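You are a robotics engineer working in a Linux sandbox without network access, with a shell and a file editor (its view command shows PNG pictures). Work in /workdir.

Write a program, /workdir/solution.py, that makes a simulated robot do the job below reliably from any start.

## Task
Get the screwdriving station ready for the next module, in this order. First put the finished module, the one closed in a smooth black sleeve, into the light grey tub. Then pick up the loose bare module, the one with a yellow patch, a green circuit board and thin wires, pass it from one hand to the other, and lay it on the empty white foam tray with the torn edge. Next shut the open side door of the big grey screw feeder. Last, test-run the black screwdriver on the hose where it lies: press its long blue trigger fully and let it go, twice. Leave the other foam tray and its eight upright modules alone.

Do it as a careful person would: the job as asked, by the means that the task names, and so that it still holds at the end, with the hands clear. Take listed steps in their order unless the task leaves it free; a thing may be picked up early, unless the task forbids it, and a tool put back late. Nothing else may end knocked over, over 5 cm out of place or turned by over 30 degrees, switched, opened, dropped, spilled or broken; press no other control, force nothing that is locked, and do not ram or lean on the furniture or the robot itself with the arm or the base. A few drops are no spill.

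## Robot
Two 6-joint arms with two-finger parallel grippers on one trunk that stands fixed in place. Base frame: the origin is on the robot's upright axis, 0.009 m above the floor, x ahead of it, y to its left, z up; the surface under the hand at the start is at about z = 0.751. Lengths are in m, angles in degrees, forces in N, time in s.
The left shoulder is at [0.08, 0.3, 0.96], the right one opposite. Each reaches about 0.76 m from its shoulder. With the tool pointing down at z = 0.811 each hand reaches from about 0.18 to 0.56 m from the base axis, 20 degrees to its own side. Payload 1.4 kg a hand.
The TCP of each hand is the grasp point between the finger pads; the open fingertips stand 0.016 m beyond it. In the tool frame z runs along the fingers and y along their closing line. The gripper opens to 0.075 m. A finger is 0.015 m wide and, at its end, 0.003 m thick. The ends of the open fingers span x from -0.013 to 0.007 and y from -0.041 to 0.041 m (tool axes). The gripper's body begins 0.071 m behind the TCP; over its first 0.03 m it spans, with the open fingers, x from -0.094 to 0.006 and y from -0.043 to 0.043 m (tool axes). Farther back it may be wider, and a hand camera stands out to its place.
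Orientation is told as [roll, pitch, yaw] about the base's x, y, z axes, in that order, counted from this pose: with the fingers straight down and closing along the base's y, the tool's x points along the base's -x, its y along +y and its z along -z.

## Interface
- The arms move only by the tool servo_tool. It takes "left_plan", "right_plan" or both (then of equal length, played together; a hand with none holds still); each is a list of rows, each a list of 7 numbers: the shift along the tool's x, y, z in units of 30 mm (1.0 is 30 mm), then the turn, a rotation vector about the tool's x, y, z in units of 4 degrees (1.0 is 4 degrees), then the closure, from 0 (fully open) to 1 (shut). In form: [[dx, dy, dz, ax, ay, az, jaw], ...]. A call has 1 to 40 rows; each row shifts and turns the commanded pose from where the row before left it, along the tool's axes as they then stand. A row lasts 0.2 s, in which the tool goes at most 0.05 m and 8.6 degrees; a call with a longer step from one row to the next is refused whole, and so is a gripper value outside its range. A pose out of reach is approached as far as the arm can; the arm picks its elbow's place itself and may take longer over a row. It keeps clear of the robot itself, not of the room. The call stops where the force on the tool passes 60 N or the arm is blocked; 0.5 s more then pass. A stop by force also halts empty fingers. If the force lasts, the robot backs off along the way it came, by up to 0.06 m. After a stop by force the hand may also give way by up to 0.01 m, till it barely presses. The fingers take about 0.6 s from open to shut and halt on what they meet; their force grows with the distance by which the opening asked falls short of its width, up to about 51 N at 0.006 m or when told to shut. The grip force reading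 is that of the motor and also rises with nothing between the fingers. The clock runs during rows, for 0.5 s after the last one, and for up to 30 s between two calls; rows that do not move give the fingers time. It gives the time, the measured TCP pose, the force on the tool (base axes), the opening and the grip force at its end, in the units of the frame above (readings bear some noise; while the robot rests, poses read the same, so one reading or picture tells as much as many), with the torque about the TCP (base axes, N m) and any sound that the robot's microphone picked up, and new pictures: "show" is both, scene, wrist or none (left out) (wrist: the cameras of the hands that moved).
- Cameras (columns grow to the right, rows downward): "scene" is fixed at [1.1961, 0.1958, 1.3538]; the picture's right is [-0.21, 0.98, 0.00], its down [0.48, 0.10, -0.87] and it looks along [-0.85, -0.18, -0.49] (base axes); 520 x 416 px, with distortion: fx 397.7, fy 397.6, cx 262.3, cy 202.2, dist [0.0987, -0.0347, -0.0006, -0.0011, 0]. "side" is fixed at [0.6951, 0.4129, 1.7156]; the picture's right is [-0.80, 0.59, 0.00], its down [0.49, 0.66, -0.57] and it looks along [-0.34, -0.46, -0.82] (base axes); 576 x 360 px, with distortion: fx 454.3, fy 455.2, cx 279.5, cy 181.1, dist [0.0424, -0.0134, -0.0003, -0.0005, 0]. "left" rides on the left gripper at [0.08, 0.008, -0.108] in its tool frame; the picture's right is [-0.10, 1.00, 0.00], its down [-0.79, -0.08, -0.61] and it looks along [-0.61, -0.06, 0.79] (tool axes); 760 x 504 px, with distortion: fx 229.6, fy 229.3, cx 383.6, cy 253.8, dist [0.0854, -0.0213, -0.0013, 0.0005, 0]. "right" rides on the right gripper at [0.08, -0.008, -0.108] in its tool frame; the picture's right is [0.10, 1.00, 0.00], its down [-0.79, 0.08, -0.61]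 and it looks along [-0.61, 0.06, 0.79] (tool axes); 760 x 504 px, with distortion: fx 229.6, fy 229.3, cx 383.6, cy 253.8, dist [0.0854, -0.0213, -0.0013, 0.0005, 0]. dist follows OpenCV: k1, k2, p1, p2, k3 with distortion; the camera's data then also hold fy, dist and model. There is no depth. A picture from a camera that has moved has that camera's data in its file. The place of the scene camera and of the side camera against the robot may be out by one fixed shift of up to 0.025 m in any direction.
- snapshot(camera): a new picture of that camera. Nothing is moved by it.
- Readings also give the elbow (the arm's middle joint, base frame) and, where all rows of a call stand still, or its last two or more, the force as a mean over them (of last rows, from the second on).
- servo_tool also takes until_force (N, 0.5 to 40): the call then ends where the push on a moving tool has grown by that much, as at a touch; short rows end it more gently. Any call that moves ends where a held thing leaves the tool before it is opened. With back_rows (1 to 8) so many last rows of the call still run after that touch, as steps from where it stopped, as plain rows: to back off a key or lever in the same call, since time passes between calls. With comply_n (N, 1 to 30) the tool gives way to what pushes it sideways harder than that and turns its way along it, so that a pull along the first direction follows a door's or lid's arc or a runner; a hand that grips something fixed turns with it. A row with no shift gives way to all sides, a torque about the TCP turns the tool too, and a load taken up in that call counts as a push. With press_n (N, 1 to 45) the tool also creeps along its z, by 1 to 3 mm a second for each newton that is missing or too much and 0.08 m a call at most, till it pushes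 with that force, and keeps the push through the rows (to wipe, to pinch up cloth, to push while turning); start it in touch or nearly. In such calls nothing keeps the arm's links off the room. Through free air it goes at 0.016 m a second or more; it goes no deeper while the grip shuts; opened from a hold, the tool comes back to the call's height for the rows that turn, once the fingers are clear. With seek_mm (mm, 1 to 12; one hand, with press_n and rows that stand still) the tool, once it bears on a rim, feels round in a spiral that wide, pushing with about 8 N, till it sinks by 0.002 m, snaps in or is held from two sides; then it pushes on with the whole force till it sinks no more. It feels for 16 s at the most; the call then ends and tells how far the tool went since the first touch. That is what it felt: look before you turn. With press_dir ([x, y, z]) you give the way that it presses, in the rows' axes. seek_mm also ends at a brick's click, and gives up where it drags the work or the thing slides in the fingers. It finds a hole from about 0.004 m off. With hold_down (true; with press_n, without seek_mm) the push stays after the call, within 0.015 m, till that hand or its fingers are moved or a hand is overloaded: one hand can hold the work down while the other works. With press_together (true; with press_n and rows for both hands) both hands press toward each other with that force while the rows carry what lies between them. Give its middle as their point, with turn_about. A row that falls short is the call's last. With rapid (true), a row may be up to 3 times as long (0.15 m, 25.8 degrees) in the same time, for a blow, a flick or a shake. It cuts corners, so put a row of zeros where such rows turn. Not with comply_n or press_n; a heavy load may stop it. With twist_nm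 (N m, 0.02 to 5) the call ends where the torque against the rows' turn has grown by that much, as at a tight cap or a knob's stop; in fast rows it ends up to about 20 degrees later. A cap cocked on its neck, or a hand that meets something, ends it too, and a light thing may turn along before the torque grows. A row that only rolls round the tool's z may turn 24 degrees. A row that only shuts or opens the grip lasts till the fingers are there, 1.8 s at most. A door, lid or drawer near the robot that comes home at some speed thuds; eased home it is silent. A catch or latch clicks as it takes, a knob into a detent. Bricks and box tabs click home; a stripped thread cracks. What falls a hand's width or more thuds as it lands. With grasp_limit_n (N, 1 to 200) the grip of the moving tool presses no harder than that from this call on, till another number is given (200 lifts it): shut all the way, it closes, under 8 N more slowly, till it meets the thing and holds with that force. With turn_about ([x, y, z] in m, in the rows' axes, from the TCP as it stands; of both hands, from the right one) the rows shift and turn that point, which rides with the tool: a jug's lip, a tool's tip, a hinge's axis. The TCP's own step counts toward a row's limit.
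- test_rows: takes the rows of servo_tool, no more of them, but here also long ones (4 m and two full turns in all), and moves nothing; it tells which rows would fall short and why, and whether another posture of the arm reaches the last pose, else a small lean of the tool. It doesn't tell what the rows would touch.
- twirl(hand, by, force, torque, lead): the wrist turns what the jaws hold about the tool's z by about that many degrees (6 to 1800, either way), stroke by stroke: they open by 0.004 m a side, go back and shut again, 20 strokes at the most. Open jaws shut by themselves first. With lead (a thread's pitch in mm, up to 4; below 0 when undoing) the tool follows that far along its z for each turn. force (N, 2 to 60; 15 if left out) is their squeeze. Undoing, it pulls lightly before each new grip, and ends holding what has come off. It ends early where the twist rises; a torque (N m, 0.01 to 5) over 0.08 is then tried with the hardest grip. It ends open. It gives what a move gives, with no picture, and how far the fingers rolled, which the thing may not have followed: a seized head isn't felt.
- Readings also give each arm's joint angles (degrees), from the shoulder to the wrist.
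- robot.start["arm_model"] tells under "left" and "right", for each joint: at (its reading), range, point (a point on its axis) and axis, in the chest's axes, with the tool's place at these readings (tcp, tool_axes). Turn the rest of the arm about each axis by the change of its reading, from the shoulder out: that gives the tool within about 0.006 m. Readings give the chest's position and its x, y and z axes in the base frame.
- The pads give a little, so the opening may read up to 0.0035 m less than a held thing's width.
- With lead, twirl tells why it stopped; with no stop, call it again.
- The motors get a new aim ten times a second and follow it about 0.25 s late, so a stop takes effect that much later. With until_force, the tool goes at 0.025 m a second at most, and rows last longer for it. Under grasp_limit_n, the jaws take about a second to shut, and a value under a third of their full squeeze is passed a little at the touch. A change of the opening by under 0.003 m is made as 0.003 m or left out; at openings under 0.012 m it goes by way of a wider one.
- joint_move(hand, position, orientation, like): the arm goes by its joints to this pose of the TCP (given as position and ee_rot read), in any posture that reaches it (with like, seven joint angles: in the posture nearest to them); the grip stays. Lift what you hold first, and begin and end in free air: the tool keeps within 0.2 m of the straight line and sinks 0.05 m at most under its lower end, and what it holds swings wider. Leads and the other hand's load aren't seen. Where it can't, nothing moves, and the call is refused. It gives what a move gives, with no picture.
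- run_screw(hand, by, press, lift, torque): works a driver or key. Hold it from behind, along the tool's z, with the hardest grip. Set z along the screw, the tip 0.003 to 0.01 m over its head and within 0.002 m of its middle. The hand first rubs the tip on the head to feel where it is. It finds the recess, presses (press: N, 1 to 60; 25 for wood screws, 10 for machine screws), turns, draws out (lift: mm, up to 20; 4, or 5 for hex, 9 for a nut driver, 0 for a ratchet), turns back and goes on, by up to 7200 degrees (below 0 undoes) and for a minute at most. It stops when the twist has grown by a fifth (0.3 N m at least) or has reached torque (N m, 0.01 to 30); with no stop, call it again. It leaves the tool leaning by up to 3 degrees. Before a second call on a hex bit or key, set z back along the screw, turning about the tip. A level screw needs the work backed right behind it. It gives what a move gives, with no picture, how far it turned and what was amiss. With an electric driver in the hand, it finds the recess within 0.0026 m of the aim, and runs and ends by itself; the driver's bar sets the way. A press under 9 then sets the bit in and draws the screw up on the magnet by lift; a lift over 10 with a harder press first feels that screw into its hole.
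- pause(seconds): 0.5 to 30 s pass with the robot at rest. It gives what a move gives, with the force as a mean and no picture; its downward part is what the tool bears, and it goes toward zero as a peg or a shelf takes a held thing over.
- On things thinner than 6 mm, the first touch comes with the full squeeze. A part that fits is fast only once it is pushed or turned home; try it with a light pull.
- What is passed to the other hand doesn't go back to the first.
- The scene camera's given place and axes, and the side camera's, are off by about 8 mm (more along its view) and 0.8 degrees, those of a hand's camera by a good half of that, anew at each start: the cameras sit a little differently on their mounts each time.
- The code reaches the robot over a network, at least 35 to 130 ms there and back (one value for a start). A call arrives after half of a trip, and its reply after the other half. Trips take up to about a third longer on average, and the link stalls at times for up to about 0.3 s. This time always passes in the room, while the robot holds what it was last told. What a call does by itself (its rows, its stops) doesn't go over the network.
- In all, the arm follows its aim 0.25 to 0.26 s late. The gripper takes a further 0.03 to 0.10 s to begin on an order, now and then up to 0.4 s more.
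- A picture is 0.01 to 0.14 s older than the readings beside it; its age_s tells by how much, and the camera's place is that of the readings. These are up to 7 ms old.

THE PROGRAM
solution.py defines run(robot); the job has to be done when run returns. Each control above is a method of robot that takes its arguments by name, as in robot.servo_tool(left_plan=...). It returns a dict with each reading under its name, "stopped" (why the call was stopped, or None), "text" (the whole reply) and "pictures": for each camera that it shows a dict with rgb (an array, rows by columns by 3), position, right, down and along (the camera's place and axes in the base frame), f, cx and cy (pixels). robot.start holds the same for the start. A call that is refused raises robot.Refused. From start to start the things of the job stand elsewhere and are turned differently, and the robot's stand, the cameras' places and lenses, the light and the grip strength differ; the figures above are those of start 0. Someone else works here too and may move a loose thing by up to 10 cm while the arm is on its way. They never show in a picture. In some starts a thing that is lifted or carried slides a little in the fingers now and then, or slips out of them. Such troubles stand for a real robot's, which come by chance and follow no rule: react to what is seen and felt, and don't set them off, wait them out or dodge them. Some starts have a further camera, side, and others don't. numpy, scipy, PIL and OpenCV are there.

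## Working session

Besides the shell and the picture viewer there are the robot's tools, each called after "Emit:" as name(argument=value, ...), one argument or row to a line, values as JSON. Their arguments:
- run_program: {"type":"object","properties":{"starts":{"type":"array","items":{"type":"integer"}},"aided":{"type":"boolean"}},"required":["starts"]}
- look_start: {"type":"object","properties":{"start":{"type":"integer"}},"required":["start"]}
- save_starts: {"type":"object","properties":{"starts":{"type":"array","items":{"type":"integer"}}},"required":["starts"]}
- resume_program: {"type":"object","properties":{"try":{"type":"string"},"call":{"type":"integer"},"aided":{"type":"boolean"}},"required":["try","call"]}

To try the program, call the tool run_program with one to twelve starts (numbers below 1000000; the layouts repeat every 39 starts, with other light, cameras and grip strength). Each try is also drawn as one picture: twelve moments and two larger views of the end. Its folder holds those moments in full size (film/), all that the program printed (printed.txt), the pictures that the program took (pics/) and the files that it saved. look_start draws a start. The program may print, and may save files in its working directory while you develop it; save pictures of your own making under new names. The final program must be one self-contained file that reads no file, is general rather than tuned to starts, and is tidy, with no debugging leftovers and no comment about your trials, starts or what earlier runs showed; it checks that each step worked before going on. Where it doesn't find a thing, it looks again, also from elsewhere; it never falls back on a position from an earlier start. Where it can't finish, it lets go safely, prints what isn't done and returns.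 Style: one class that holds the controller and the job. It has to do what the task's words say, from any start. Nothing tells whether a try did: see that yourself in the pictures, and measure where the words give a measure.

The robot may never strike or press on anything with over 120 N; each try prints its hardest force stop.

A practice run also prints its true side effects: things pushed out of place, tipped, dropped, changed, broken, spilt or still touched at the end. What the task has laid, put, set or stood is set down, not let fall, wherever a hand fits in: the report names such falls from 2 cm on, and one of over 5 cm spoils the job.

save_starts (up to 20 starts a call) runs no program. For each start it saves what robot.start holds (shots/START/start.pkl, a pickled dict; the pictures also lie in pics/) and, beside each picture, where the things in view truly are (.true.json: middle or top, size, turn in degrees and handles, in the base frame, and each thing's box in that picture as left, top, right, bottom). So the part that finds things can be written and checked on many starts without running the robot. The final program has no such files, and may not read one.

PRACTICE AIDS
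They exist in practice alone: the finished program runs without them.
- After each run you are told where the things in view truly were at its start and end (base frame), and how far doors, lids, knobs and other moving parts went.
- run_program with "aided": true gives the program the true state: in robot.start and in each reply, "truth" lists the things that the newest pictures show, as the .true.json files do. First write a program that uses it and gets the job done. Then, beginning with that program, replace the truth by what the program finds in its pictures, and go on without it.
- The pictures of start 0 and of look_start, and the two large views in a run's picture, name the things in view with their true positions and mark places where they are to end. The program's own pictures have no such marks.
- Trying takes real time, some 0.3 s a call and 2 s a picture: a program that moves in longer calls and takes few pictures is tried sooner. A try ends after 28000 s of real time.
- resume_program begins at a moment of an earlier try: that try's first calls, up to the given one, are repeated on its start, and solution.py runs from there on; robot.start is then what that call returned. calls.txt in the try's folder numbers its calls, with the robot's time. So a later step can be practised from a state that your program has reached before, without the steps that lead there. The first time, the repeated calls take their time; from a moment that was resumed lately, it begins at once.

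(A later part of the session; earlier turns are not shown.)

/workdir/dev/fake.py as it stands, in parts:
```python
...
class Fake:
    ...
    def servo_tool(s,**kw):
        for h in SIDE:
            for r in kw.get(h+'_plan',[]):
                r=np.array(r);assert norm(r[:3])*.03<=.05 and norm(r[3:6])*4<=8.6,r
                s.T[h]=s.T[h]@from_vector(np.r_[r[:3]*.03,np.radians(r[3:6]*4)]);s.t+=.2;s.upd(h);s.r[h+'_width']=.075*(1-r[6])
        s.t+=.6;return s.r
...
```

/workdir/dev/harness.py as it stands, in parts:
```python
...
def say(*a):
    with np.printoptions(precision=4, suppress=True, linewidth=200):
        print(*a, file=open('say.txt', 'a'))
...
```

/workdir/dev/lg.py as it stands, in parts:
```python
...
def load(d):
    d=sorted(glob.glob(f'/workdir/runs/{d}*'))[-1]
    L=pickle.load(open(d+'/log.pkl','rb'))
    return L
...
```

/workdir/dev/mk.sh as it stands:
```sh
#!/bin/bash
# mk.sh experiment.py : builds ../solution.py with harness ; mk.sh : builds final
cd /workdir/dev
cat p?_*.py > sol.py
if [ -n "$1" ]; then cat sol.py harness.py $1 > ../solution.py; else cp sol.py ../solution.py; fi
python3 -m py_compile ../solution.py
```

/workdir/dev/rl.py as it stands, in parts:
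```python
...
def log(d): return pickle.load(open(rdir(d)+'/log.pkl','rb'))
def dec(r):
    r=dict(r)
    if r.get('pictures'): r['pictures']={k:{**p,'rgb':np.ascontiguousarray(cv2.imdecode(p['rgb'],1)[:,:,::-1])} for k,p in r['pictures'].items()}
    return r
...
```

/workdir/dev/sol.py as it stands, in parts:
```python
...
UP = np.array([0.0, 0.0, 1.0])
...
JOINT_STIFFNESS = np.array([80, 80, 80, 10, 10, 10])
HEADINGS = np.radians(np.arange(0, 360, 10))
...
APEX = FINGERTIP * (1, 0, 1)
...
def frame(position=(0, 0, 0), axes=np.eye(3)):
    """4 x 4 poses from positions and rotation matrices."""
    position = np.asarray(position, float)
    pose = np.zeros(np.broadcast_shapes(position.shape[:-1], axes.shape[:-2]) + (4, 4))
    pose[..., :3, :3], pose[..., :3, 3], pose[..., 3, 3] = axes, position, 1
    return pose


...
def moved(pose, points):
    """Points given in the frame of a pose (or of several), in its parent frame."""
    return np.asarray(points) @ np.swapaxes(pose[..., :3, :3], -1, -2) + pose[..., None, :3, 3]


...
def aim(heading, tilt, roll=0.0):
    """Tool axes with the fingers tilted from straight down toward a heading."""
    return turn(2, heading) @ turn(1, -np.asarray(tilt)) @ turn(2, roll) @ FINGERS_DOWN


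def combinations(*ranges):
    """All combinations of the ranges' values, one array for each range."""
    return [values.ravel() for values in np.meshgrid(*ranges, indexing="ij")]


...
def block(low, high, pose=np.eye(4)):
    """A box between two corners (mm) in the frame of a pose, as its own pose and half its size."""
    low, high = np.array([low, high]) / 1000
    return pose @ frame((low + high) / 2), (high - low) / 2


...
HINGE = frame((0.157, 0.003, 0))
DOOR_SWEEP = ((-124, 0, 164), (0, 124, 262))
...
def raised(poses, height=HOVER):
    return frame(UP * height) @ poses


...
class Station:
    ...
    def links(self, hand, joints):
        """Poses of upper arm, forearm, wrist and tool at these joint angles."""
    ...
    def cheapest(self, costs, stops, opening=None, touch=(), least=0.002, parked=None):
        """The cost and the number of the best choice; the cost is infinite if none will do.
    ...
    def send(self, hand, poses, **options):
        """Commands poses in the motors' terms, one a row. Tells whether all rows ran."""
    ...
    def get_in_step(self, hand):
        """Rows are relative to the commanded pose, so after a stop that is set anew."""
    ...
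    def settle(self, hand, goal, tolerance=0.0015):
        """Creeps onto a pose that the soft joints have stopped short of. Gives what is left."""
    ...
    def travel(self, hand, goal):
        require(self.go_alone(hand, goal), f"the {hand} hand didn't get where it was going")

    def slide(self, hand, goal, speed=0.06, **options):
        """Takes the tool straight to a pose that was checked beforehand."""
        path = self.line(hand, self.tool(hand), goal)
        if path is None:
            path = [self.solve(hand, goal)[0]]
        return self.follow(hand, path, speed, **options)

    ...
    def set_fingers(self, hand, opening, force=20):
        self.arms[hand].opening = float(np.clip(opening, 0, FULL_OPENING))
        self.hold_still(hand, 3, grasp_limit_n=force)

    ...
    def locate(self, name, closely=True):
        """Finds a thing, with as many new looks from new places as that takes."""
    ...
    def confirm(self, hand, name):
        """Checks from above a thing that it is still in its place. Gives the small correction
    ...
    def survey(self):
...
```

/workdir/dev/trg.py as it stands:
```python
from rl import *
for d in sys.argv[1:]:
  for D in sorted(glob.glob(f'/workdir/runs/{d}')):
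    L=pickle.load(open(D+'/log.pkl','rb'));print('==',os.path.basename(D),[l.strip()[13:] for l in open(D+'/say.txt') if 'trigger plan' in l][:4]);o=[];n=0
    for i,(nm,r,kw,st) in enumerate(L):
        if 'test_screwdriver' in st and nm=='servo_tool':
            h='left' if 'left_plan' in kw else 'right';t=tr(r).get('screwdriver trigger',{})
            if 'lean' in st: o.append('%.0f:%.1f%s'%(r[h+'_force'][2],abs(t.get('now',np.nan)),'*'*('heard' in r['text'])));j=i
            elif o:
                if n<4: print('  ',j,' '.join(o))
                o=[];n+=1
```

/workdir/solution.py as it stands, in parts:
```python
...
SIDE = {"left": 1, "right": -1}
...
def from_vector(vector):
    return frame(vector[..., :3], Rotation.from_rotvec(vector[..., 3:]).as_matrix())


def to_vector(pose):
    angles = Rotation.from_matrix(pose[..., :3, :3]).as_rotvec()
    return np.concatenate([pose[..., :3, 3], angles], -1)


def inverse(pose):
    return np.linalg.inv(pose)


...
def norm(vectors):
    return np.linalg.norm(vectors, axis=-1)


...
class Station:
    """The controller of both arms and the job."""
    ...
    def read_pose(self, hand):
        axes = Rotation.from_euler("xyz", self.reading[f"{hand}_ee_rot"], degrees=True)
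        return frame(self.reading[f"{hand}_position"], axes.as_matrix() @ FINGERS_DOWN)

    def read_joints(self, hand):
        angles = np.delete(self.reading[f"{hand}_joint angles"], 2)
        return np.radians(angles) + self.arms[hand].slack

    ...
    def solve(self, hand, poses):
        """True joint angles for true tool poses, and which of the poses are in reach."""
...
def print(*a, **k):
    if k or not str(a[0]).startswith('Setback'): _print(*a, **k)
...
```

Emit:
run_program(
  starts=[2,11,10,35,31],
  aided=true,
)

```text
start 2: the program ran to its end; ended at 179 s after 112 calls; force stops 0; side effects: none; picture: runs/014_start2/film.png
truly, at the start (base frame, m): sleeved module middle [0.483, -0.072, 0.777], turned -20.0 degrees; pass tub middle [0.293, 0.131, 0.786], turned 162.0 degrees; electronics module middle [0.343, -0.021, 0.777], turned 115.0 degrees; torn foam tray middle [0.539, 0.148, 0.776], turned 20.0 degrees; separator door middle [0.754, 0.037, 0.983], turned to 45.6 degrees (shut 0.0, open 110.0); screwdriver trigger middle [0.655, -0.139, 0.811], turned to -0.0 degrees (shut 0.0, open 3.0); round sticker middle [0.477, 0.29, 0.769], turned 20.0 degrees; tape strip middle [0.483, 0.211, 0.769], turned -50.0 degrees; screwdriver direction switch middle [0.641, -0.198, 0.808], slid to -0.004 (shut -0.004, open 0.004); auto-feed screwdriver middle [0.654, -0.073, 0.79], turned -100.0 degrees; clear screw tube middle [0.699, -0.096, 0.831]; screwdriver hose bundle middle [0.767, -0.184, 0.776]; reject tub middle [0.339, 0.684, 0.786], turned -46.0 degrees
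truly, at the end (base frame, m): sleeved module middle [0.483, -0.072, 0.777], turned -20.0 degrees; pass tub middle [0.293, 0.131, 0.786], turned 162.0 degrees; electronics module middle [0.343, -0.021, 0.777], turned 115.0 degrees; torn foam tray middle [0.539, 0.148, 0.776], turned 20.0 degrees; separator door middle [0.754, 0.037, 0.983], turned to 45.6 degrees (shut 0.0, open 110.0); screwdriver trigger middle [0.655, -0.139, 0.811], turned to -0.0 degrees (shut 0.0, open 3.0); clear screw tube middle [0.699, -0.096, 0.832]; auto-feed screwdriver middle [0.654, -0.073, 0.79], turned -100.0 degrees; screwdriver direction switch middle [0.641, -0.198, 0.808], slid to -0.004 (shut -0.004, open 0.004); screwdriver hose bundle middle [0.767, -0.184, 0.776]; screw feeder middle [0.922, -0.03, 0.919], turned -133.0 degrees; module holder middle [0.096, 0.634, 0.784], turned -47.0 degrees; vibration dial middle [0.812, -0.064, 1.077], turned to 0.0 degrees (shut -110.0, open 110.0); manual feed button middle [0.855, 0.082, 0.827], slid to -0.0 (shut 0.0, open 0.002); feeder power switch middle [0.838, -0.135, 1.083], turned to 24.0 degrees (shut -24.0, open 24.0); reject tub middle [0.339, 0.684, 0.786], turned -46.0 degrees
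truly, parts that move: separator door turns from 0 (shut) to 110 (open) degrees: 45.6 at the start, 45.6 to 45.6 on the way, 45.6 at the end; screwdriver trigger turns from 0 (shut) to 3 (open) degrees: -0 at the start, -0 to 3.4 on the way, -0 at the end; screwdriver direction switch slides from -4 (shut) to 4 (open) mm: -4 at the start, -4 to -4 on the way, -4 at the end; tester power switch turns from -24 (shut) to 24 (open) degrees: -24 at the start, -24 to -24 on the way, -24 at the end; test button slides from 0 (shut) to 2 (open) mm: -0 at the start, -0 to -0 on the way, -0 at the end; tester spring pins slides from 0 (shut) to 5 (open) mm: -0 at the start, -0 to -0 on the way, -0 at the end; tester lid turns from 0 (shut) to 105 (open) degrees: 105 at the start, 105 to 105 on the way, 105 at the end; feeder power switch turns from -24 (shut) to 24 (open) degrees: 24 at the start, 24 to 24 on the way, 24 at the end

start 11: the program ran to its end; ended at 178 s after 112 calls; force stops 0; side effects: none; picture: runs/014_start11/film.png
truly, at the start (base frame, m): sleeved module middle [0.451, 0.128, 0.777], turned -22.0 degrees; pass tub middle [0.445, 0.386, 0.786], turned -31.0 degrees; electronics module middle [0.488, 0.237, 0.777], turned 32.0 degrees; torn foam tray middle [0.668, 0.49, 0.775], turned -5.0 degrees; separator door middle [0.726, 0.227, 0.982], turned to 44.6 degrees (shut 0.0, open 110.0); screwdriver trigger middle [0.621, 0.055, 0.811], turned to -0.0 degrees (shut 0.0, open 3.0); round sticker middle [0.458, 0.49, 0.769], turned 18.0 degrees; auto-feed screwdriver middle [0.622, 0.121, 0.79], turned -102.0 degrees; clear screw tube middle [0.666, 0.096, 0.831]; screwdriver direction switch middle [0.605, -0.004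, 0.808], slid to -0.004 (shut -0.004, open 0.004); manual feed button middle [0.829, 0.269, 0.826], slid to -0.0 (shut 0.0, open 0.002); change bit button middle [0.827, 0.268, 0.8], slid to -0.0 (shut 0.0, open 0.002)
truly, at the end (base frame, m): sleeved module middle [0.451, 0.128, 0.777], turned -22.0 degrees; pass tub middle [0.445, 0.386, 0.786], turned -31.0 degrees; electronics module middle [0.488, 0.237, 0.777], turned 32.0 degrees; torn foam tray middle [0.668, 0.49, 0.775], turned -5.0 degrees; separator door middle [0.726, 0.227, 0.982], turned to 44.6 degrees (shut 0.0, open 110.0); screwdriver trigger middle [0.621, 0.055, 0.811], turned to -0.0 degrees (shut 0.0, open 3.0); clear screw tube middle [0.666, 0.096, 0.831]; auto-feed screwdriver middle [0.622, 0.121, 0.79], turned -102.0 degrees; screwdriver direction switch middle [0.604, -0.004, 0.808], slid to -0.004 (shut -0.004, open 0.004); screwdriver hose bundle middle [0.741, 0.015, 0.776]; screw feeder middle [0.891, 0.154, 0.918], turned -135.0 degrees; vibration dial middle [0.78, 0.125, 1.077], turned to 0.0 degrees (shut -110.0, open 110.0); manual feed button middle [0.829, 0.269, 0.826], slid to -0.0 (shut 0.0, open 0.002); change bit button middle [0.827, 0.268, 0.8], slid to -0.0 (shut 0.0, open 0.002); feeder power switch middle [0.804, 0.053, 1.083], turned to 24.0 degrees (shut -24.0, open 24.0); counter reset button middle [0.849, 0.105, 1.07], slid to -0.0 (shut 0.0, open 0.002)
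truly, parts that move: separator door turns from 0 (shut) to 110 (open) degrees: 44.6 at the start, 44.6 to 44.6 on the way, 44.6 at the end; screwdriver trigger turns from 0 (shut) to 3 (open) degrees: -0 at the start, -0 to 3.1 on the way, -0 at the end; screwdriver direction switch slides from -4 (shut) to 4 (open) mm: -4 at the start, -4 to -4 on the way, -4 at the end; manual feed button slides from 0 (shut) to 2 (open) mm: -0 at the start, -0 to -0 on the way, -0 at the end; change bit button slides from 0 (shut) to 2 (open) mm: -0 at the start, -0 to -0 on the way, -0 at the end; vibration dial turns from -110 (shut) to 110 (open) degrees: 0 at the start, 0 to 0 on the way, 0 at the end; hopper lid turns from 0 (shut) to 108 (open) degrees: -0 at the start, -0 to -0 on the way, -0 at the end; feeder power switch turns from -24 (shut) to 24 (open) degrees: 24 at the start, 24 to 24 on the way, 24 at the end

start 10: the program ran to its end; ended at 224 s after 136 calls; force stops 1, the hardest at 60 N; side effects: driver is still touched; picture: runs/014_start10/film.png
truly, at the start (base frame, m): sleeved module middle [0.53, -0.074, 0.762], turned -14.0 degrees; pass tub middle [0.438, 0.268, 0.772], turned -52.0 degrees; electronics module middle [0.463, -0.024, 0.763], turned 64.0 degrees; torn foam tray middle [0.733, 0.276, 0.761], turned 63.0 degrees; separator door middle [0.79, 0.056, 0.968], turned to 40.0 degrees (shut 0.0, open 110.0); screwdriver trigger middle [0.708, -0.123, 0.796], turned to -0.0 degrees (shut 0.0, open 3.0); round sticker middle [0.487, 0.285, 0.754], turned 26.0 degrees; tape strip middle [0.501, 0.208, 0.754], turned -45.0 degrees; screwdriver direction switch middle [0.7, -0.184, 0.794], slid to -0.004 (shut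 -0.004, open 0.004); reject tub middle [0.31, 0.664, 0.772], turned -40.0 degrees; auto-feed screwdriver middle [0.7, -0.058, 0.776], turned -94.0 degrees; clear screw tube middle [0.747, -0.076, 0.817]
truly, at the end (base frame, m): sleeved module middle [0.53, -0.074, 0.762], turned -14.0 degrees; pass tub middle [0.438, 0.268, 0.772], turned -52.0 degrees; electronics module middle [0.463, -0.024, 0.763], turned 64.0 degrees; torn foam tray middle [0.733, 0.276, 0.761], turned 63.0 degrees; separator door middle [0.79, 0.056, 0.968], turned to 40.0 degrees (shut 0.0, open 110.0); screwdriver trigger middle [0.657, -0.147, 0.807], turned to -0.0 degrees (shut 0.0, open 3.0); auto-feed screwdriver middle [0.661, -0.082, 0.784], turned -95.0 degrees; screwdriver direction switch middle [0.648, -0.207, 0.8], slid to -0.004 (shut -0.004, open 0.004); clear screw tube middle [0.682, -0.1, 0.842]; screwdriver hose bundle middle [0.822, -0.152, 0.762]; module holder middle [0.073, 0.589, 0.768], turned -41.0 degrees; reject tub middle [0.31, 0.664, 0.772], turned -40.0 degrees; change bit button middle [0.883, 0.116, 0.786], slid to -0.0 (shut 0.0, open 0.002); manual feed button middle [0.885, 0.117, 0.812], slid to -0.0 (shut 0.0, open 0.002); screw feeder middle [0.963, 0.012, 0.904], turned -127.0 degrees; tape strip middle [0.501, 0.208, 0.754], turned -45.0 degrees
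truly, parts that move: separator door turns from 0 (shut) to 110 (open) degrees: 40 at the start, 40 to 40 on the way, 40 at the end; screwdriver trigger turns from 0 (shut) to 3 (open) degrees: -0 at the start, -0 to 0.2 on the way, -0 at the end; screwdriver direction switch slides from -4 (shut) to 4 (open) mm: -4 at the start, -4 to -4 on the way, -4 at the end; tester power switch turns from -24 (shut) to 24 (open) degrees: -24 at the start, -24 to -24 on the way, -24 at the end; test button slides from 0 (shut) to 2 (open) mm: -0 at the start, -0 to -0 on the way, -0 at the end; belt speed dial turns from -100 (shut) to 100 (open) degrees: 0 at the start, 0 to 0 on the way, 0 at the end; tester lid turns from 0 (shut) to 105 (open) degrees: 105 at the start, 105 to 105 on the way, 105 at the end; belt stop button slides from 0 (shut) to 2 (open) mm: -0 at the start, -0 to -0 on the way, -0 at the end

start 35: the program ran to its end; ended at 214 s after 139 calls; force stops 1, the hardest at 60 N; side effects: none; picture: runs/014_start35/film.png
truly, at the start (base frame, m): sleeved module middle [0.534, -0.003, 0.767], turned -18.0 degrees; pass tub middle [0.387, 0.362, 0.775], turned -95.0 degrees; electronics module middle [0.541, 0.203, 0.768], turned -17.0 degrees; torn foam tray middle [0.762, 0.351, 0.766], turned -124.0 degrees; separator door middle [0.801, 0.111, 0.973], turned to 40.0 degrees (shut 0.0, open 110.0); screwdriver trigger middle [0.709, -0.063, 0.801], turned to -0.0 degrees (shut 0.0, open 3.0); tape strip middle [0.523, 0.28, 0.759], turned -48.0 degrees; round sticker middle [0.514, 0.359, 0.759], turned 22.0 degrees; screwdriver direction switch middle [0.697, -0.123, 0.799], slid to -0.004 (shut -0.004, open 0.004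); auto-feed screwdriver middle [0.705, 0.003, 0.781], turned -98.0 degrees
truly, at the end (base frame, m): sleeved module middle [0.534, -0.003, 0.767], turned -18.0 degrees; pass tub middle [0.387, 0.362, 0.775], turned -95.0 degrees; electronics module middle [0.541, 0.203, 0.768], turned -17.0 degrees; torn foam tray middle [0.762, 0.351, 0.766], turned -124.0 degrees; separator door middle [0.801, 0.111, 0.973], turned to 40.0 degrees (shut 0.0, open 110.0); screwdriver trigger middle [0.694, -0.064, 0.801], turned to -0.0 degrees (shut 0.0, open 3.0); auto-feed screwdriver middle [0.69, 0.001, 0.781], turned -99.0 degrees; screwdriver direction switch middle [0.681, -0.124, 0.799], slid to -0.004 (shut -0.004, open 0.004); clear screw tube middle [0.737, -0.02, 0.822]; screwdriver hose bundle middle [0.849, -0.089, 0.766]; module holder middle [0.119, 0.687, 0.775], turned -45.0 degrees; screw feeder middle [0.971, 0.056, 0.909], turned -131.0 degrees; change bit button middle [0.898, 0.165, 0.791], slid to -0.0 (shut 0.0, open 0.002); manual feed button middle [0.9, 0.166, 0.817], slid to -0.0 (shut 0.0, open 0.002); vibration dial middle [0.863, 0.018, 1.067], turned to 0.0 degrees (shut -110.0, open 110.0); feeder power switch middle [0.891, -0.051, 1.074], turned to 24.0 degrees (shut -24.0, open 24.0)
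truly, parts that move: separator door turns from 0 (shut) to 110 (open) degrees: 40 at the start, 40 to 40 on the way, 40 at the end; screwdriver trigger turns from 0 (shut) to 3 (open) degrees: -0 at the start, -0 to 0.9 on the way, -0 at the end; screwdriver direction switch slides from -4 (shut) to 4 (open) mm: -4 at the start, -4 to -4 on the way, -4 at the end; manual feed button slides from 0 (shut) to 2 (open) mm: -0 at the start, -0 to -0 on the way, -0 at the end; change bit button slides from 0 (shut) to 2 (open) mm: -0 at the start, -0 to -0 on the way, -0 at the end; vibration dial turns from -110 (shut) to 110 (open) degrees: 0 at the start, 0 to 0 on the way, 0 at the end; hopper lid turns from 0 (shut) to 108 (open) degrees: -0 at the start, -0 to -0 on the way, -0 at the end; counter reset button slides from 0 (shut) to 2 (open) mm: -0 at the start, -0 to -0 on the way, -0 at the end

start 31: the program ran to its end; ended at 187 s after 124 calls; force stops 0; side effects: none; picture: runs/014_start31/film.png
truly, at the start (base frame, m): sleeved module middle [0.381, 0.238, 0.774], turned -13.0 degrees; pass tub middle [0.207, 0.547, 0.782], turned -105.0 degrees; electronics module middle [0.285, 0.314, 0.775], turned 25.0 degrees; torn foam tray middle [0.495, 0.593, 0.773], turned -13.0 degrees; separator door middle [0.639, 0.373, 0.98], turned to 40.0 degrees (shut 0.0, open 110.0); screwdriver trigger middle [0.561, 0.192, 0.808], turned to -0.0 degrees (shut 0.0, open 3.0); auto-feed screwdriver middle [0.551, 0.257, 0.788], turned -93.0 degrees; clear screw tube middle [0.599, 0.24, 0.829]; screwdriver direction switch middle [0.553, 0.131, 0.806], slid to -0.004 (shut -0.004, open 0.004); tape strip middle [0.347, 0.519, 0.766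], turned -43.0 degrees; round sticker middle [0.332, 0.596, 0.766], turned 27.0 degrees; screwdriver hose bundle middle [0.686, 0.169, 0.773]; vibration dial middle [0.707, 0.286, 1.074], turned to 0.0 degrees (shut -110.0, open 110.0); manual feed button middle [0.732, 0.436, 0.824], slid to -0.0 (shut 0.0, open 0.002); change bit button middle [0.731, 0.434, 0.798], slid to -0.0 (shut 0.0, open 0.002); screw feeder middle [0.812, 0.332, 0.916], turned -126.0 degrees
truly, at the end (base frame, m): sleeved module middle [0.381, 0.238, 0.774], turned -13.0 degrees; pass tub middle [0.207, 0.547, 0.782], turned -105.0 degrees; electronics module middle [0.285, 0.314, 0.775], turned 25.0 degrees; torn foam tray middle [0.495, 0.593, 0.773], turned -13.0 degrees; separator door middle [0.639, 0.373, 0.98], turned to 40.0 degrees (shut 0.0, open 110.0); screwdriver trigger middle [0.558, 0.192, 0.808], turned to -0.0 degrees (shut 0.0, open 3.0); clear screw tube middle [0.596, 0.241, 0.829]; auto-feed screwdriver middle [0.546, 0.257, 0.788], turned -91.0 degrees; screwdriver direction switch middle [0.553, 0.131, 0.806], slid to -0.004 (shut -0.004, open 0.004); screwdriver hose bundle middle [0.687, 0.17, 0.773]; screw feeder middle [0.812, 0.332, 0.916], turned -126.0 degrees; vibration dial middle [0.707, 0.286, 1.074], turned to 0.0 degrees (shut -110.0, open 110.0); manual feed button middle [0.732, 0.436, 0.824], slid to -0.0 (shut 0.0, open 0.002); change bit button middle [0.731, 0.434, 0.798], slid to -0.0 (shut 0.0, open 0.002); feeder power switch middle [0.741, 0.218, 1.081], turned to 24.0 degrees (shut -24.0, open 24.0); tape strip middle [0.347, 0.519, 0.766], turned -43.0 degrees
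truly, parts that move: separator door turns from 0 (shut) to 110 (open) degrees: 40 at the start, 40 to 40 on the way, 40 at the end; screwdriver trigger turns from 0 (shut) to 3 (open) degrees: -0 at the start, -0 to 1.5 on the way, -0 at the end; screwdriver direction switch slides from -4 (shut) to 4 (open) mm: -4 at the start, -4 to -4 on the way, -4 at the end; vibration dial turns from -110 (shut) to 110 (open) degrees: 0 at the start, 0 to 0 on the way, 0 at the end; manual feed button slides from 0 (shut) to 2 (open) mm: -0 at the start, -0 to -0 on the way, -0 at the end; change bit button slides from 0 (shut) to 2 (open) mm: -0 at the start, -0 to -0 on the way, -0 at the end; feeder power switch turns from -24 (shut) to 24 (open) degrees: 24 at the start, 24 to 24 on the way, 24 at the end; hopper lid turns from 0 (shut) to 108 (open) degrees: -0 at the start, -0 to -0 on the way, -0 at the end
```

```bash
cd /workdir/runs; for d in 014*; do echo == $d; cat $d/say.txt; done
```

```text
== 014_start10
plan right 0.39 [20. 55.]
handle in own frame [[21.243  -2.7236 39.9619]]
0 [0. 0.] [22.1  0.2 45.6] STOP 4:0.0[ 0.7 42.2] 20:0.1[ 9.2 31.1] 24:0.0[ 6.6 33.3]
-3 [0. 0.] [21.6 -3.1 44.5] STOP 4:0.0[-3.8 42.8] 20:0.0[ 4.8 30.2] 24:0.2[-3.  42.5]
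3 [0. 0.] [21.8  3.1 45.1] OK  4:0.0[ 1.6 42.6] 20:0.0[40.9 -2. ] 24:0.0[42.4 -4.3]
-6 [-26.  -8.] [19.7 15.9 10.3] OK  4:0.0[17.1  8.3] 20:0.0[21.6  1.3] 24:0.0[24.4 -2.5]
6 [ -7. -12.] [22.3  5.3 46. ] OK  4:0.0[21.2 20.1] 20:0.0[29.2  8. ] 24:0.0[38.2  1.7]
-9 [-36. -16.] [17.4 12.5 11.8] OK  4:0.0[13.5 10.3] 20:0.0[18.5  2.7] 24:0.0[20.6 -0.5]
9 [-17. -20.] [22.5  9.  43.8] STOP 4:0.0[23.  19.3] 20:0.0[34.9  6.2] 24:0.0[36.9  7.8]
cpu 25.576606344
== 014_start11
plan left 0.12 [ 0. 45.]
handle in own frame [[20.6271 -0.5409 44.1542]]
0 [0. 0.] [21.6 -1.2 46.1] OK  4:0.0[-0.1 44.1] 4:0.0[-0.1 44.1] 8:2.4[ 1.1 41.2]
-3 [0. 0.] [21.7 -3.7 45.8] OK  4:0.3[-3.3 44.4] 4:0.3[-3.3 44.4] 8:3.1[-3.4 39.6]
3 [0. 0.] [22.3  2.1 46.3] OK  4:0.1[ 0.5 44.3] 4:0.1[ 0.5 44.3] 8:2.7[ 3.5 40.3]
-6 [0. 0.] [21.1 -7.3 45.7] OK  4:0.0[-6.9 43.5] 4:0.0[-6.9 43.5] 8:1.1[-6.2 39.5]
6 [0. 0.] [20.7  4.7 46.2] OK  4:0.6[ 5.4 43.9] 4:0.6[ 5.4 43.9]
-9 [0. 0.] [21.2 -9.6 45. ] OK  4:0.0[-9.1 40.7] 4:0.0[-9.1 40.7] 8:1.6[-8.2 37.6]
9 [0. 0.] [21.8  8.3 44.7] OK  4:0.6[11.8 38.9] 4:0.6[11.8 38.9]
cpu 23.533040374000002
== 014_start2
plan right 0.14 [10. 45.]
handle in own frame [[24.3729  2.0213 47.1365]]
0 [0. 0.] [22.6  0.7 46.7] OK  4:1.3[ 2.5 42.1] 4:1.3[ 2.5 42.1]
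-3 [0. 0.] [21.3 -2.  44.5] OK  4:0.7[-1.6 42.6] 4:0.7[-1.6 42.6]
3 [0. 0.] [20.9  3.2 45.2] OK  4:0.3[ 1.8 42.9] 4:0.3[ 1.8 42.9] 8:3.4[ 3.9 39.2]
-6 [0. 0.] [22.6 -7.6 48.6] OK  4:0.0[-6.6 42.6] 4:0.0[-6.6 42.6] 8:3.1[-5.7 36.8]
6 [0. 0.] [21.8  7.5 44.2] OK  4:0.8[ 7.8 42.9] 4:0.8[ 7.8 42.9]
-9 [0. 0.] [21.6 -7.6 43.7] OK  4:0.2[-7.  40.5] 4:0.2[-7.  40.5] 8:3.2[-6.1 35.8]
9 [0. 0.] [21.1 10.7 43.9] OK  4:1.2[16.8 33.7] 4:1.2[16.8 33.7]
cpu 25.276375975
== 014_start31
plan left 0.09 [10. 40.]
handle in own frame [[21.6523 -1.8946 43.6114]]
0 [0. 0.] [22.5  0.5 43.6] OK  4:0.0[ 0.4 42.6] 8:0.3[ 1.8 41.2] 12:1.1[ 3.2 39.5]
-3 [0. 0.] [22.  -1.9 43.7] OK  4:0.0[-1.6 43.3] 8:0.2[-0.5 41.5] 12:0.6[ 0.9 39.9]
3 [-1.  0.] [22.4  4.2 44.2] OK  4:0.0[ 6.5 41.3] 4:0.0[ 6.5 41.3] 8:0.7[ 8.4 38.4]
-6 [-1.  0.] [21.6 -5.1 43.8] OK  4:0.0[-5.  43.2] 8:0.1[-4.8 41.6] 12:1.5[-2.3 38.8]
6 [-1.  0.] [22.3  7.7 42.4] OK  4:0.0[ 9.8 38.3] 20:0.0[42.4  3.9] 24:0.0[44.7  2.2]
-9 [-2.  0.] [21.9 -9.1 44.3] OK  4:0.0[-9.  41.4] 12:0.0[-7.7 36.8] 16:1.2[-8.1 34. ]
9 [-2.  0.] [22.1 11.1 42.9] OK  4:0.0[30.1 21.9] 20:0.0[45.9  3.9] 24:0.0[49.1  1.7]
cpu 22.260961092
== 014_start35
plan right 0.6 [30. 60.]
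handle in own frame [[23.5416  1.6992 44.7411]]
0 [0. 0.] [21.4 -0.2 44.4] STOP 4:0.0[ 0.3 42.5] 16:0.0[ 3.5 33.7] 20:0.0[-4.  50.1]
-3 [0. 0.] [21.8 -3.4 46. ] STOP 4:0.0[-2.7 43.4] 16:0.1[ 1. 35.] 20:0.0[-6.9 48.8]
3 [0. 0.] [21.4  2.6 46.5] OK  4:0.0[ 3.3 43.5] 16:0.0[ 5.6 35.1] 20:0.7[ 7.4 31.3]
-6 [0. 0.] [22.4 -6.8 45.4] OK  4:0.0[-6.2 42.9] 16:0.2[-4.7 35.6] 20:0.9[-1.8 30.5]
6 [0. 0.] [22.4  5.6 47.2] STOP 4:0.0[13.1 31.5] 20:0.0[18.8 20. ] 24:0.0[16.6 26.2]
-9 [0. 0.] [ 22.1 -10.2  47.7] STOP 4:0.0[-9.2 42.2] 20:0.3[-5.5 30. ] 24:0.4[-12.4  33.2]
9 [-10.  -2.] [22.5  9.5 45.1] STOP 4:0.0[21.1 21.5] 20:0.0[34.2  5.8] 24:0.0[21.1 27.8]
cpu 21.483353914000002
```

```bash
cd /workdir/dev && cat > blk.py <<'E'
from rl import *
rows=[]
for D in sorted(sum([glob.glob(f'/workdir/runs/{d}') for d in sys.argv[1:]],[])):
    L=pickle.load(open(D+'/log.pkl','rb'));st=Station(SimpleNamespace(start=dec(L[0][1]),Refused=KeyError));cmd={h:st.read_pose(h) for h in SIDE}
    for i,(nm,r,kw,_) in enumerate(L):
        if nm not in('servo_tool','joint_move') or 'refused' in r: continue
        prev=st.reading;h=kw.get('hand') or ('left' if 'left_plan' in kw else 'right')
        P=st.read_pose(h);q=st.read_joints(h);st.reading=r
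        if nm=='joint_move': cmd[h]=P;continue
        for row in np.array(kw[h+'_plan']): cmd[h]=cmd[h]@from_vector(np.r_[row[:3]*.03,np.radians(row[3:6]*4)])
        if not r['stopped']: P=st.read_pose(h);q=st.read_joints(h)
        e=to_vector(inverse(P)@cmd[h]);dq=np.degrees(st.solve(h,cmd[h])[0]-q)
        if norm(e[:3])>.15 or r['stopped']: rows.append((norm(e[:3]),f"{os.path.basename(D)} {i} n{len(kw[h+'_plan'])} pos {norm(e[:3]):.3f} rot {np.degrees(norm(e[3:])):.0f} dq {dq.round(0)[1:4]} F {np.round(r[h+'_force'])} {(r['stopped'] or '')[11:58]} {'OOR' if 'out of reach' in r['text'] else ''}",bool(r['stopped'])))
        if r['stopped'] or 'out of reach' in r['text']: cmd[h]=st.read_pose(h)
rows.sort()
for r in [x for x in rows if not x[2]][-12:]+[x for x in rows if x[2]]: print(r[1])
E
python3 blk.py '013*' '014*'; grep -il "press_n" ../runs/*/solution.py | head
```

```text
014_start10 113 n2 pos 0.223 rot 36 dq [10.  6. 21.] F [ 5.  2. 18.]  
013_start35 157 n2 pos 0.223 rot 35 dq [ 9.  5. 21.] F [ 5.  2. 17.]  
013_start10 289 n2 pos 0.225 rot 36 dq [ 9.  7. 20.] F [ 1.  0. 19.]  
014_start35 110 n2 pos 0.227 rot 36 dq [10.  5. 21.] F [ 1.  1. 20.]  
013_start10 187 n2 pos 0.227 rot 36 dq [10.  5. 21.] F [ 3.  1. 20.]  
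013_start10 238 n2 pos 0.228 rot 36 dq [ 9.  7. 20.] F [-2. -1. 20.]  
013_start10 333 n2 pos 0.228 rot 37 dq [ 9.  7. 21.] F [ 0.  1. 20.]  
013_start10 349 n2 pos 0.230 rot 37 dq [ 9.  6. 22.] F [-1. -2. 20.]  
013_start10 155 n2 pos 0.232 rot 37 dq [10.  5. 22.] F [-4. -2. 20.]  
014_start35 124 n3 pos 0.240 rot 37 dq [10.  6. 21.] F [ 1.  1. 19.]  
014_start35 97 n3 pos 0.240 rot 37 dq [10.  7. 21.] F [ 1. -0. 19.]  
014_start35 84 n2 pos 0.241 rot 38 dq [ 9.  8. 21.] F [ 2.  2. 20.]  
014_start10 134 n2 pos 0.223 rot 36 dq [ 9.  7. 20.] F [-5. -2.  2.] row 2 (right hand): the force on the tool passe 
013_start5 199 n6 pos 0.233 rot 47 dq [13. 10. 21.] F [-4. -1.  2.] row 6 (right hand): the arm was blocked (hand o 
013_start5 329 n6 pos 0.246 rot 50 dq [13. 10. 24.] F [-7.  1. 13.] row 6 (right hand): the arm was blocked (hand o 
014_start35 59 n2 pos 0.247 rot 39 dq [10.  6. 22.] F [-13.  -4.   5.] row 2 (right hand): the arm was blocked (hand o 
014_start35 71 n2 pos 0.248 rot 39 dq [10.  7. 22.] F [-11.  -4.   4.] row 2 (right hand): the arm was blocked (hand o 
013_start35 187 n2 pos 0.248 rot 39 dq [10.  6. 22.] F [-13.  -3.   4.] row 2 (right hand): the arm was blocked (hand o 
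014_start35 137 n2 pos 0.250 rot 40 dq [11.  7. 22.] F [-9. -3.  4.] row 2 (right hand): the arm was blocked (hand o 
013_start10 290 n2 pos 0.254 rot 41 dq [10.  9. 22.] F [-17.  -6.   6.] row 2 (right hand): the arm was blocked (hand o 
013_start35 158 n2 pos 0.258 rot 41 dq [10.  6. 24.] F [-13.  -5.   4.] row 2 (right hand): the arm was blocked (hand o 
014_start10 65 n2 pos 0.263 rot 43 dq [11.  7. 25.] F [-16.  -4.   5.] row 2 (right hand): the arm was blocked (hand o 
014_start10 79 n2 pos 0.263 rot 42 dq [11.  8. 24.] F [-16.  -6.   5.] row 2 (right hand): the arm was blocked (hand o 
014_start35 111 n2 pos 0.271 rot 43 dq [11.  7. 25.] F [-11.  -2.   3.] row 2 (right hand): the force on the tool passe 
013_start29 189 n6 pos 0.284 rot 49 dq [12.  8. 28.] F [-10.  -3.   4.] row 6 (right hand): the arm was blocked (hand o 
014_start35 125 n2 pos 0.285 rot 45 dq [12.  8. 26.] F [-9. -3.  3.] row 2 (right hand): the arm was blocked (hand o 
013_start29 150 n6 pos 0.291 rot 49 dq [12.  9. 27.] F [-11.  -3.   3.] row 6 (right hand): the force on the tool passe 
```

```bash
cd /workdir/dev
cat > x4.py <<'E'
def main(self, rec):
    self.survey(); self.solids['door'] = [block(*DOOR_SWEEP, self.things["feeder"] @ HINGE)]
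    self.locate("screwdriver")
    heading, tilt, along = combinations(HEADINGS, np.radians(np.arange(0, 61, 2)), [0.027])
    spots = moved(self.things["screwdriver"], np.c_[along, 0 * along, 0 * along + 0.044])
    tools = frame(spots, aim(heading, tilt)) @ frame(-APEX)
    def costs(hand):
        q = self.solve(hand, tools)[0]
        return 60 * norm((self.links(hand, q)[2][:, :3, 3] - spots)[:, :2])
    cost, best, hand = min((*self.cheapest(costs(hand), [(hand, raised(tools, height)) for height in (-0.004, 0.04)], 0, ("screwdriver",)), hand) for hand in SIDE)
    say("plan", hand, round(cost, 2), np.degrees([heading[best], tilt[best]]), costs(hand)[best] / 60, np.degrees(self.solve(hand, tools[best])[0]))
    self.arms[hand].opening = 0.04
    self.travel(hand, raised(tools[best], 0.04))
    tool0 = self.confirm(hand, "screwdriver") @ tools[best]
    self.set_fingers(hand, 0, 10)
    D = self.things['screwdriver']
    def T(name='screwdriver trigger'):
        for _, r, _, _ in rec.log[::-1]:
            for t in r.get('truth', []):
                if t['name'] == name: return t
    h0 = np.array(T()['handles'][0])
    say('handle in own frame', moved(inverse(D), [h0]) * 1000)
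    for d, cap in ((-2, 3.2), (-2, 2.4), (-2, 0)):
        off = np.array(T()['handles'][0]) - h0; off[2] = 0
        tool = frame(D[:3, 1] * d / 1000 + off) @ tool0
        self.slide(hand, raised(tool, 0.008), 0.04)
        self.settle(hand, raised(tool, 0.008), 0.0012)
        self.slide(hand, raised(tool, -0.002), 0.02)
        at = lambda: (moved(inverse(D), moved(self.tool(hand), [APEX]) - off)[0] * 1000).round(0)
        rep = lambda f: say('  ', f, abs(T()['now']), at(), np.round(self.reading[hand + '_force']), (np.array(T()['handles'][0]) - h0) * 1000, (self.reading['stopped'] or '')[:70])
        joints, start = self.joints(hand), self.arms[hand].sent
        tips = moved(self.tool(hand, joints + 1e-4 * np.eye(7, 6)), [APEX])[:, 0]
        J = (tips[:6] - tips[6]) / 1e-4; way = -UP
        def bend(f):
            tq = J @ way * f; ex = (tq - tq.clip(-cap, cap))[3:5]
            aside = -np.linalg.lstsq((J - np.outer(J @ way, way))[3:5], ex, rcond=None)[0]
            return (tq + J @ aside) / JOINT_STIFFNESS, aside
        def lean(*forces):
            bent = self.tool(hand, joints + np.array([bend(f)[0] for f in forces]))
            return self.send(hand, bent @ inverse(self.tool(hand, joints)) @ start)
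        say(d, cap, at())
        if cap:
            for f in (6, 12, 18, 22, 26, 30, 34, 38, 42):
                ok = lean(f - 2, f)
                if f > 12: rep((f, round(float(norm(bend(f)[1])))))
                if not ok: break
            if ok: lean(*np.linspace(f, 0, 6))
        else:
            for k in range(5):
                self.reading = rec.servo_tool(**{hand + '_plan': [[0] * 6 + [1]] * 10}, press_n=36, press_dir=list(self.read_pose(hand)[:3, :3].T @ -UP))
                rep('p'); say('     ', self.reading['text'].splitlines()[-1][:200])
                if self.reading['stopped']: break
            self.arms[hand].in_step = False; self.get_in_step(hand)
        self.slide(hand, raised(tool, 0.03), 0.04); self.get_in_step(hand)
E
./mk.sh x4.py
```

```text
(no output)
```

Emit:
run_program(
  starts=[10,35],
  aided=true,
)

```text
start 10: the program ran to its end; ended at 171 s after 96 calls; force stops 0; side effects: none; picture: runs/015_start10/film.png
truly, at the start (base frame, m): sleeved module middle [0.53, -0.074, 0.762], turned -14.0 degrees; pass tub middle [0.438, 0.268, 0.772], turned -52.0 degrees; electronics module middle [0.463, -0.024, 0.763], turned 64.0 degrees; torn foam tray middle [0.733, 0.276, 0.761], turned 63.0 degrees; separator door middle [0.79, 0.056, 0.968], turned to 40.0 degrees (shut 0.0, open 110.0); screwdriver trigger middle [0.708, -0.123, 0.796], turned to -0.0 degrees (shut 0.0, open 3.0); round sticker middle [0.487, 0.285, 0.754], turned 26.0 degrees; tape strip middle [0.501, 0.208, 0.754], turned -45.0 degrees; screwdriver direction switch middle [0.7, -0.184, 0.794], slid to -0.004 (shut -0.004, open 0.004); reject tub middle [0.31, 0.664, 0.772], turned -40.0 degrees; auto-feed screwdriver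 middle [0.7, -0.058, 0.776], turned -94.0 degrees; clear screw tube middle [0.747, -0.076, 0.817]
truly, at the end (base frame, m): sleeved module middle [0.53, -0.074, 0.762], turned -14.0 degrees; pass tub middle [0.438, 0.268, 0.772], turned -52.0 degrees; electronics module middle [0.463, -0.024, 0.763], turned 64.0 degrees; torn foam tray middle [0.733, 0.276, 0.761], turned 63.0 degrees; separator door middle [0.79, 0.056, 0.968], turned to 40.0 degrees (shut 0.0, open 110.0); screwdriver trigger middle [0.706, -0.124, 0.796], turned to -0.0 degrees (shut 0.0, open 3.0); clear screw tube middle [0.746, -0.077, 0.817]; auto-feed screwdriver middle [0.699, -0.059, 0.776], turned -95.0 degrees; screwdriver direction switch middle [0.697, -0.184, 0.794], slid to -0.004 (shut -0.004, open 0.004); screwdriver hose bundle middle [0.823, -0.146, 0.761]; screw feeder middle [0.963, 0.012, 0.904], turned -127.0 degrees; module holder middle [0.073, 0.589, 0.768], turned -41.0 degrees; vibration dial middle [0.857, -0.033, 1.062], turned to 0.0 degrees (shut -110.0, open 110.0); manual feed button middle [0.885, 0.117, 0.812], slid to -0.0 (shut 0.0, open 0.002); change bit button middle [0.883, 0.116, 0.786], slid to -0.0 (shut 0.0, open 0.002); reject tub middle [0.31, 0.664, 0.772], turned -40.0 degrees
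truly, parts that move: separator door turns from 0 (shut) to 110 (open) degrees: 40 at the start, 40 to 40 on the way, 40 at the end; screwdriver trigger turns from 0 (shut) to 3 (open) degrees: -0 at the start, -0 to 1.3 on the way, -0 at the end; screwdriver direction switch slides from -4 (shut) to 4 (open) mm: -4 at the start, -4 to -4 on the way, -4 at the end; tester power switch turns from -24 (shut) to 24 (open) degrees: -24 at the start, -24 to -24 on the way, -24 at the end; test button slides from 0 (shut) to 2 (open) mm: -0 at the start, -0 to -0 on the way, -0 at the end; belt speed dial turns from -100 (shut) to 100 (open) degrees: 0 at the start, 0 to 0 on the way, 0 at the end; tester lid turns from 0 (shut) to 105 (open) degrees: 105 at the start, 105 to 105 on the way, 105 at the end; belt stop button slides from 0 (shut) to 2 (open) mm: -0 at the start, -0 to -0 on the way, -0 at the end

start 35: the program ran to its end; ended at 153 s after 84 calls; force stops 0; side effects: none; picture: runs/015_start35/film.png
truly, at the start (base frame, m): sleeved module middle [0.534, -0.003, 0.767], turned -18.0 degrees; pass tub middle [0.387, 0.362, 0.775], turned -95.0 degrees; electronics module middle [0.541, 0.203, 0.768], turned -17.0 degrees; torn foam tray middle [0.762, 0.351, 0.766], turned -124.0 degrees; separator door middle [0.801, 0.111, 0.973], turned to 40.0 degrees (shut 0.0, open 110.0); screwdriver trigger middle [0.709, -0.063, 0.801], turned to -0.0 degrees (shut 0.0, open 3.0); tape strip middle [0.523, 0.28, 0.759], turned -48.0 degrees; round sticker middle [0.514, 0.359, 0.759], turned 22.0 degrees; screwdriver direction switch middle [0.697, -0.123, 0.799], slid to -0.004 (shut -0.004, open 0.004); auto-feed screwdriver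 middle [0.705, 0.003, 0.781], turned -98.0 degrees
truly, at the end (base frame, m): sleeved module middle [0.534, -0.003, 0.767], turned -18.0 degrees; pass tub middle [0.387, 0.362, 0.775], turned -95.0 degrees; electronics module middle [0.541, 0.203, 0.768], turned -17.0 degrees; torn foam tray middle [0.762, 0.351, 0.766], turned -124.0 degrees; separator door middle [0.801, 0.111, 0.973], turned to 40.0 degrees (shut 0.0, open 110.0); screwdriver trigger middle [0.698, -0.063, 0.801], turned to -0.0 degrees (shut 0.0, open 3.0); clear screw tube middle [0.742, -0.02, 0.822]; auto-feed screwdriver middle [0.696, 0.002, 0.781], turned -100.0 degrees; screwdriver direction switch middle [0.684, -0.123, 0.799], slid to -0.004 (shut -0.004, open 0.004); screwdriver hose bundle middle [0.849, -0.089, 0.766]; screw feeder middle [0.971, 0.056, 0.909], turned -131.0 degrees; vibration dial middle [0.863, 0.018, 1.067], turned to 0.0 degrees (shut -110.0, open 110.0); manual feed button middle [0.9, 0.166, 0.817], slid to -0.0 (shut 0.0, open 0.002); change bit button middle [0.898, 0.165, 0.791], slid to -0.0 (shut 0.0, open 0.002); feeder power switch middle [0.891, -0.051, 1.074], turned to 24.0 degrees (shut -24.0, open 24.0); module holder middle [0.119, 0.687, 0.775], turned -45.0 degrees
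truly, parts that move: separator door turns from 0 (shut) to 110 (open) degrees: 40 at the start, 40 to 40 on the way, 40 at the end; screwdriver trigger turns from 0 (shut) to 3 (open) degrees: -0 at the start, -0 to 1.1 on the way, -0 at the end; screwdriver direction switch slides from -4 (shut) to 4 (open) mm: -4 at the start, -4 to -4 on the way, -4 at the end; manual feed button slides from 0 (shut) to 2 (open) mm: -0 at the start, -0 to -0 on the way, -0 at the end; change bit button slides from 0 (shut) to 2 (open) mm: -0 at the start, -0 to -0 on the way, -0 at the end; vibration dial turns from -110 (shut) to 110 (open) degrees: 0 at the start, 0 to 0 on the way, 0 at the end; hopper lid turns from 0 (shut) to 108 (open) degrees: -0 at the start, -0 to -0 on the way, -0 at the end; counter reset button slides from 0 (shut) to 2 (open) mm: -0 at the start, -0 to -0 on the way, -0 at the end
```

```bash
cd /workdir/runs; for d in 015*; do echo == $d; cat $d/say.txt; done
```

```text
== 015_start10
plan right 9.95 [20. 48.] 0.15532434476233528 [17.3986 74.3402 37.0639 21.7635 87.8889 -1.3941]
handle in own frame [[20.6046 -2.6513 40.1939]]
-2 3.2 [28. -4. 45.]
   (18, 0) 0.1 [23.  7. 35.] [-5. -1. 17.] [0. 0. 0.] 
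   (22, 1) 0.8 [24.  4. 31.] [-5. -2. 20.] [0. 0. 0.] 
   (26, 4) 1.3 [26. -1. 30.] [-4. -0. 22.] [ 0.  0. -1.] 
   (30, 7) 0.5 [ 31. -17.  36.] [-9. -2.  2.] [0. 0. 0.] stopped in row 2 (right hand): the arm was blocked (hand on something 
-2 2.4 [28. -5. 50.]
   (18, 2) 0.0 [26. -3. 36.] [-5. -2. 17.] [-1. -1.  0.] 
   (22, 5) 0.2 [26. -6. 30.] [ 2.  0. 18.] [-1. -1.  0.] 
   (26, 8) 0.4 [ 26. -12.  27.] [-0. -0. 18.] [ 6. -2.  0.] 
   (30, 12) 0.0 [ 31. -30.  39.] [-11.  -4.   3.] [-2. -1.  0.] stopped in row 2 (right hand): the arm was blocked (hand on something 
-2 0 [28. -4. 48.]
   p 0.0 [ 35. -26.  33.] [-2. -0.  5.] [ 1. -1.  0.] 
      stops so far: 2
   p 0.0 [ 38. -51.  24.] [-8. -3. 11.] [17. -2. -1.] 
      stops so far: 2
   p 0.0 [ 39. -53.  20.] [-5. -2. 28.] [-2. -1.  0.] 
      stops so far: 2
   p 0.0 [ 39. -51.  10.] [-9. -3. 36.] [-2. -1.  0.] 
      stops so far: 2
   p 0.0 [ 38. -50.   6.] [-9. -3. 38.] [-2. -1.  0.] 
      stops so far: 2
cpu 25.468330844
== 015_start35
plan right 11.41 [20. 56.] 0.1784397653281834 [22.312  77.198  35.7392 12.184  91.5292  1.4753]
handle in own frame [[21.6884  2.3179 44.9822]]
-2 3.2 [27. -4. 49.]
   (18, 1) 0.4 [26. -2. 32.] [-1. -2. 16.] [0. 0. 0.] 
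   (22, 5) 1.1 [26. -4. 29.] [-1. -2. 18.] [ 4. -1. -1.] 
   (26, 9) 0.0 [ 32. -20.  38.] [-11.  -6.   3.] [-2.  0.  0.] stopped in row 2 (right hand): the arm was blocked (hand on something 
-2 2.4 [28. -2. 45.]
   (18, 5) 0.4 [27. -5. 34.] [-5. -2. 15.] [-6. -1.  0.] 
   (22, 9) 0.3 [28. -9. 29.] [ 3.  1. 14.] [ 1. -2.  0.] 
   (26, 13) 0.7 [ 29. -13.  26.] [ 3.  1. 17.] [ 5. -3. -1.] 
   (30, 17) 0.0 [ 34. -26.  41.] [-10.  -4.   4.] [-10.   0.   0.] stopped in row 2 (right hand): the arm was blocked (hand on something 
-2 0 [28. -3. 47.]
   p 0.0 [ 35. -27.  35.] [-12.  -5.   8.] [-1. -3. -1.] 
      stops so far: 2
   p 0.0 [ 37. -37.  32.] [-9. -4. 20.] [-10.  -1.   0.] 
      stops so far: 2
   p 0.0 [ 38. -36.  20.] [-14.  -7.  34.] [-10.  -1.   0.] 
      stops so far: 2
   p 0.0 [ 38. -36.  17.] [-16.  -7.  38.] [-10.  -1.   0.] 
      stops so far: 2
   p 0.0 [ 38. -36.  16.] [-18.  -8.  40.] [-10.  -1.   0.] 
      stops so far: 2
cpu 20.710034464
```

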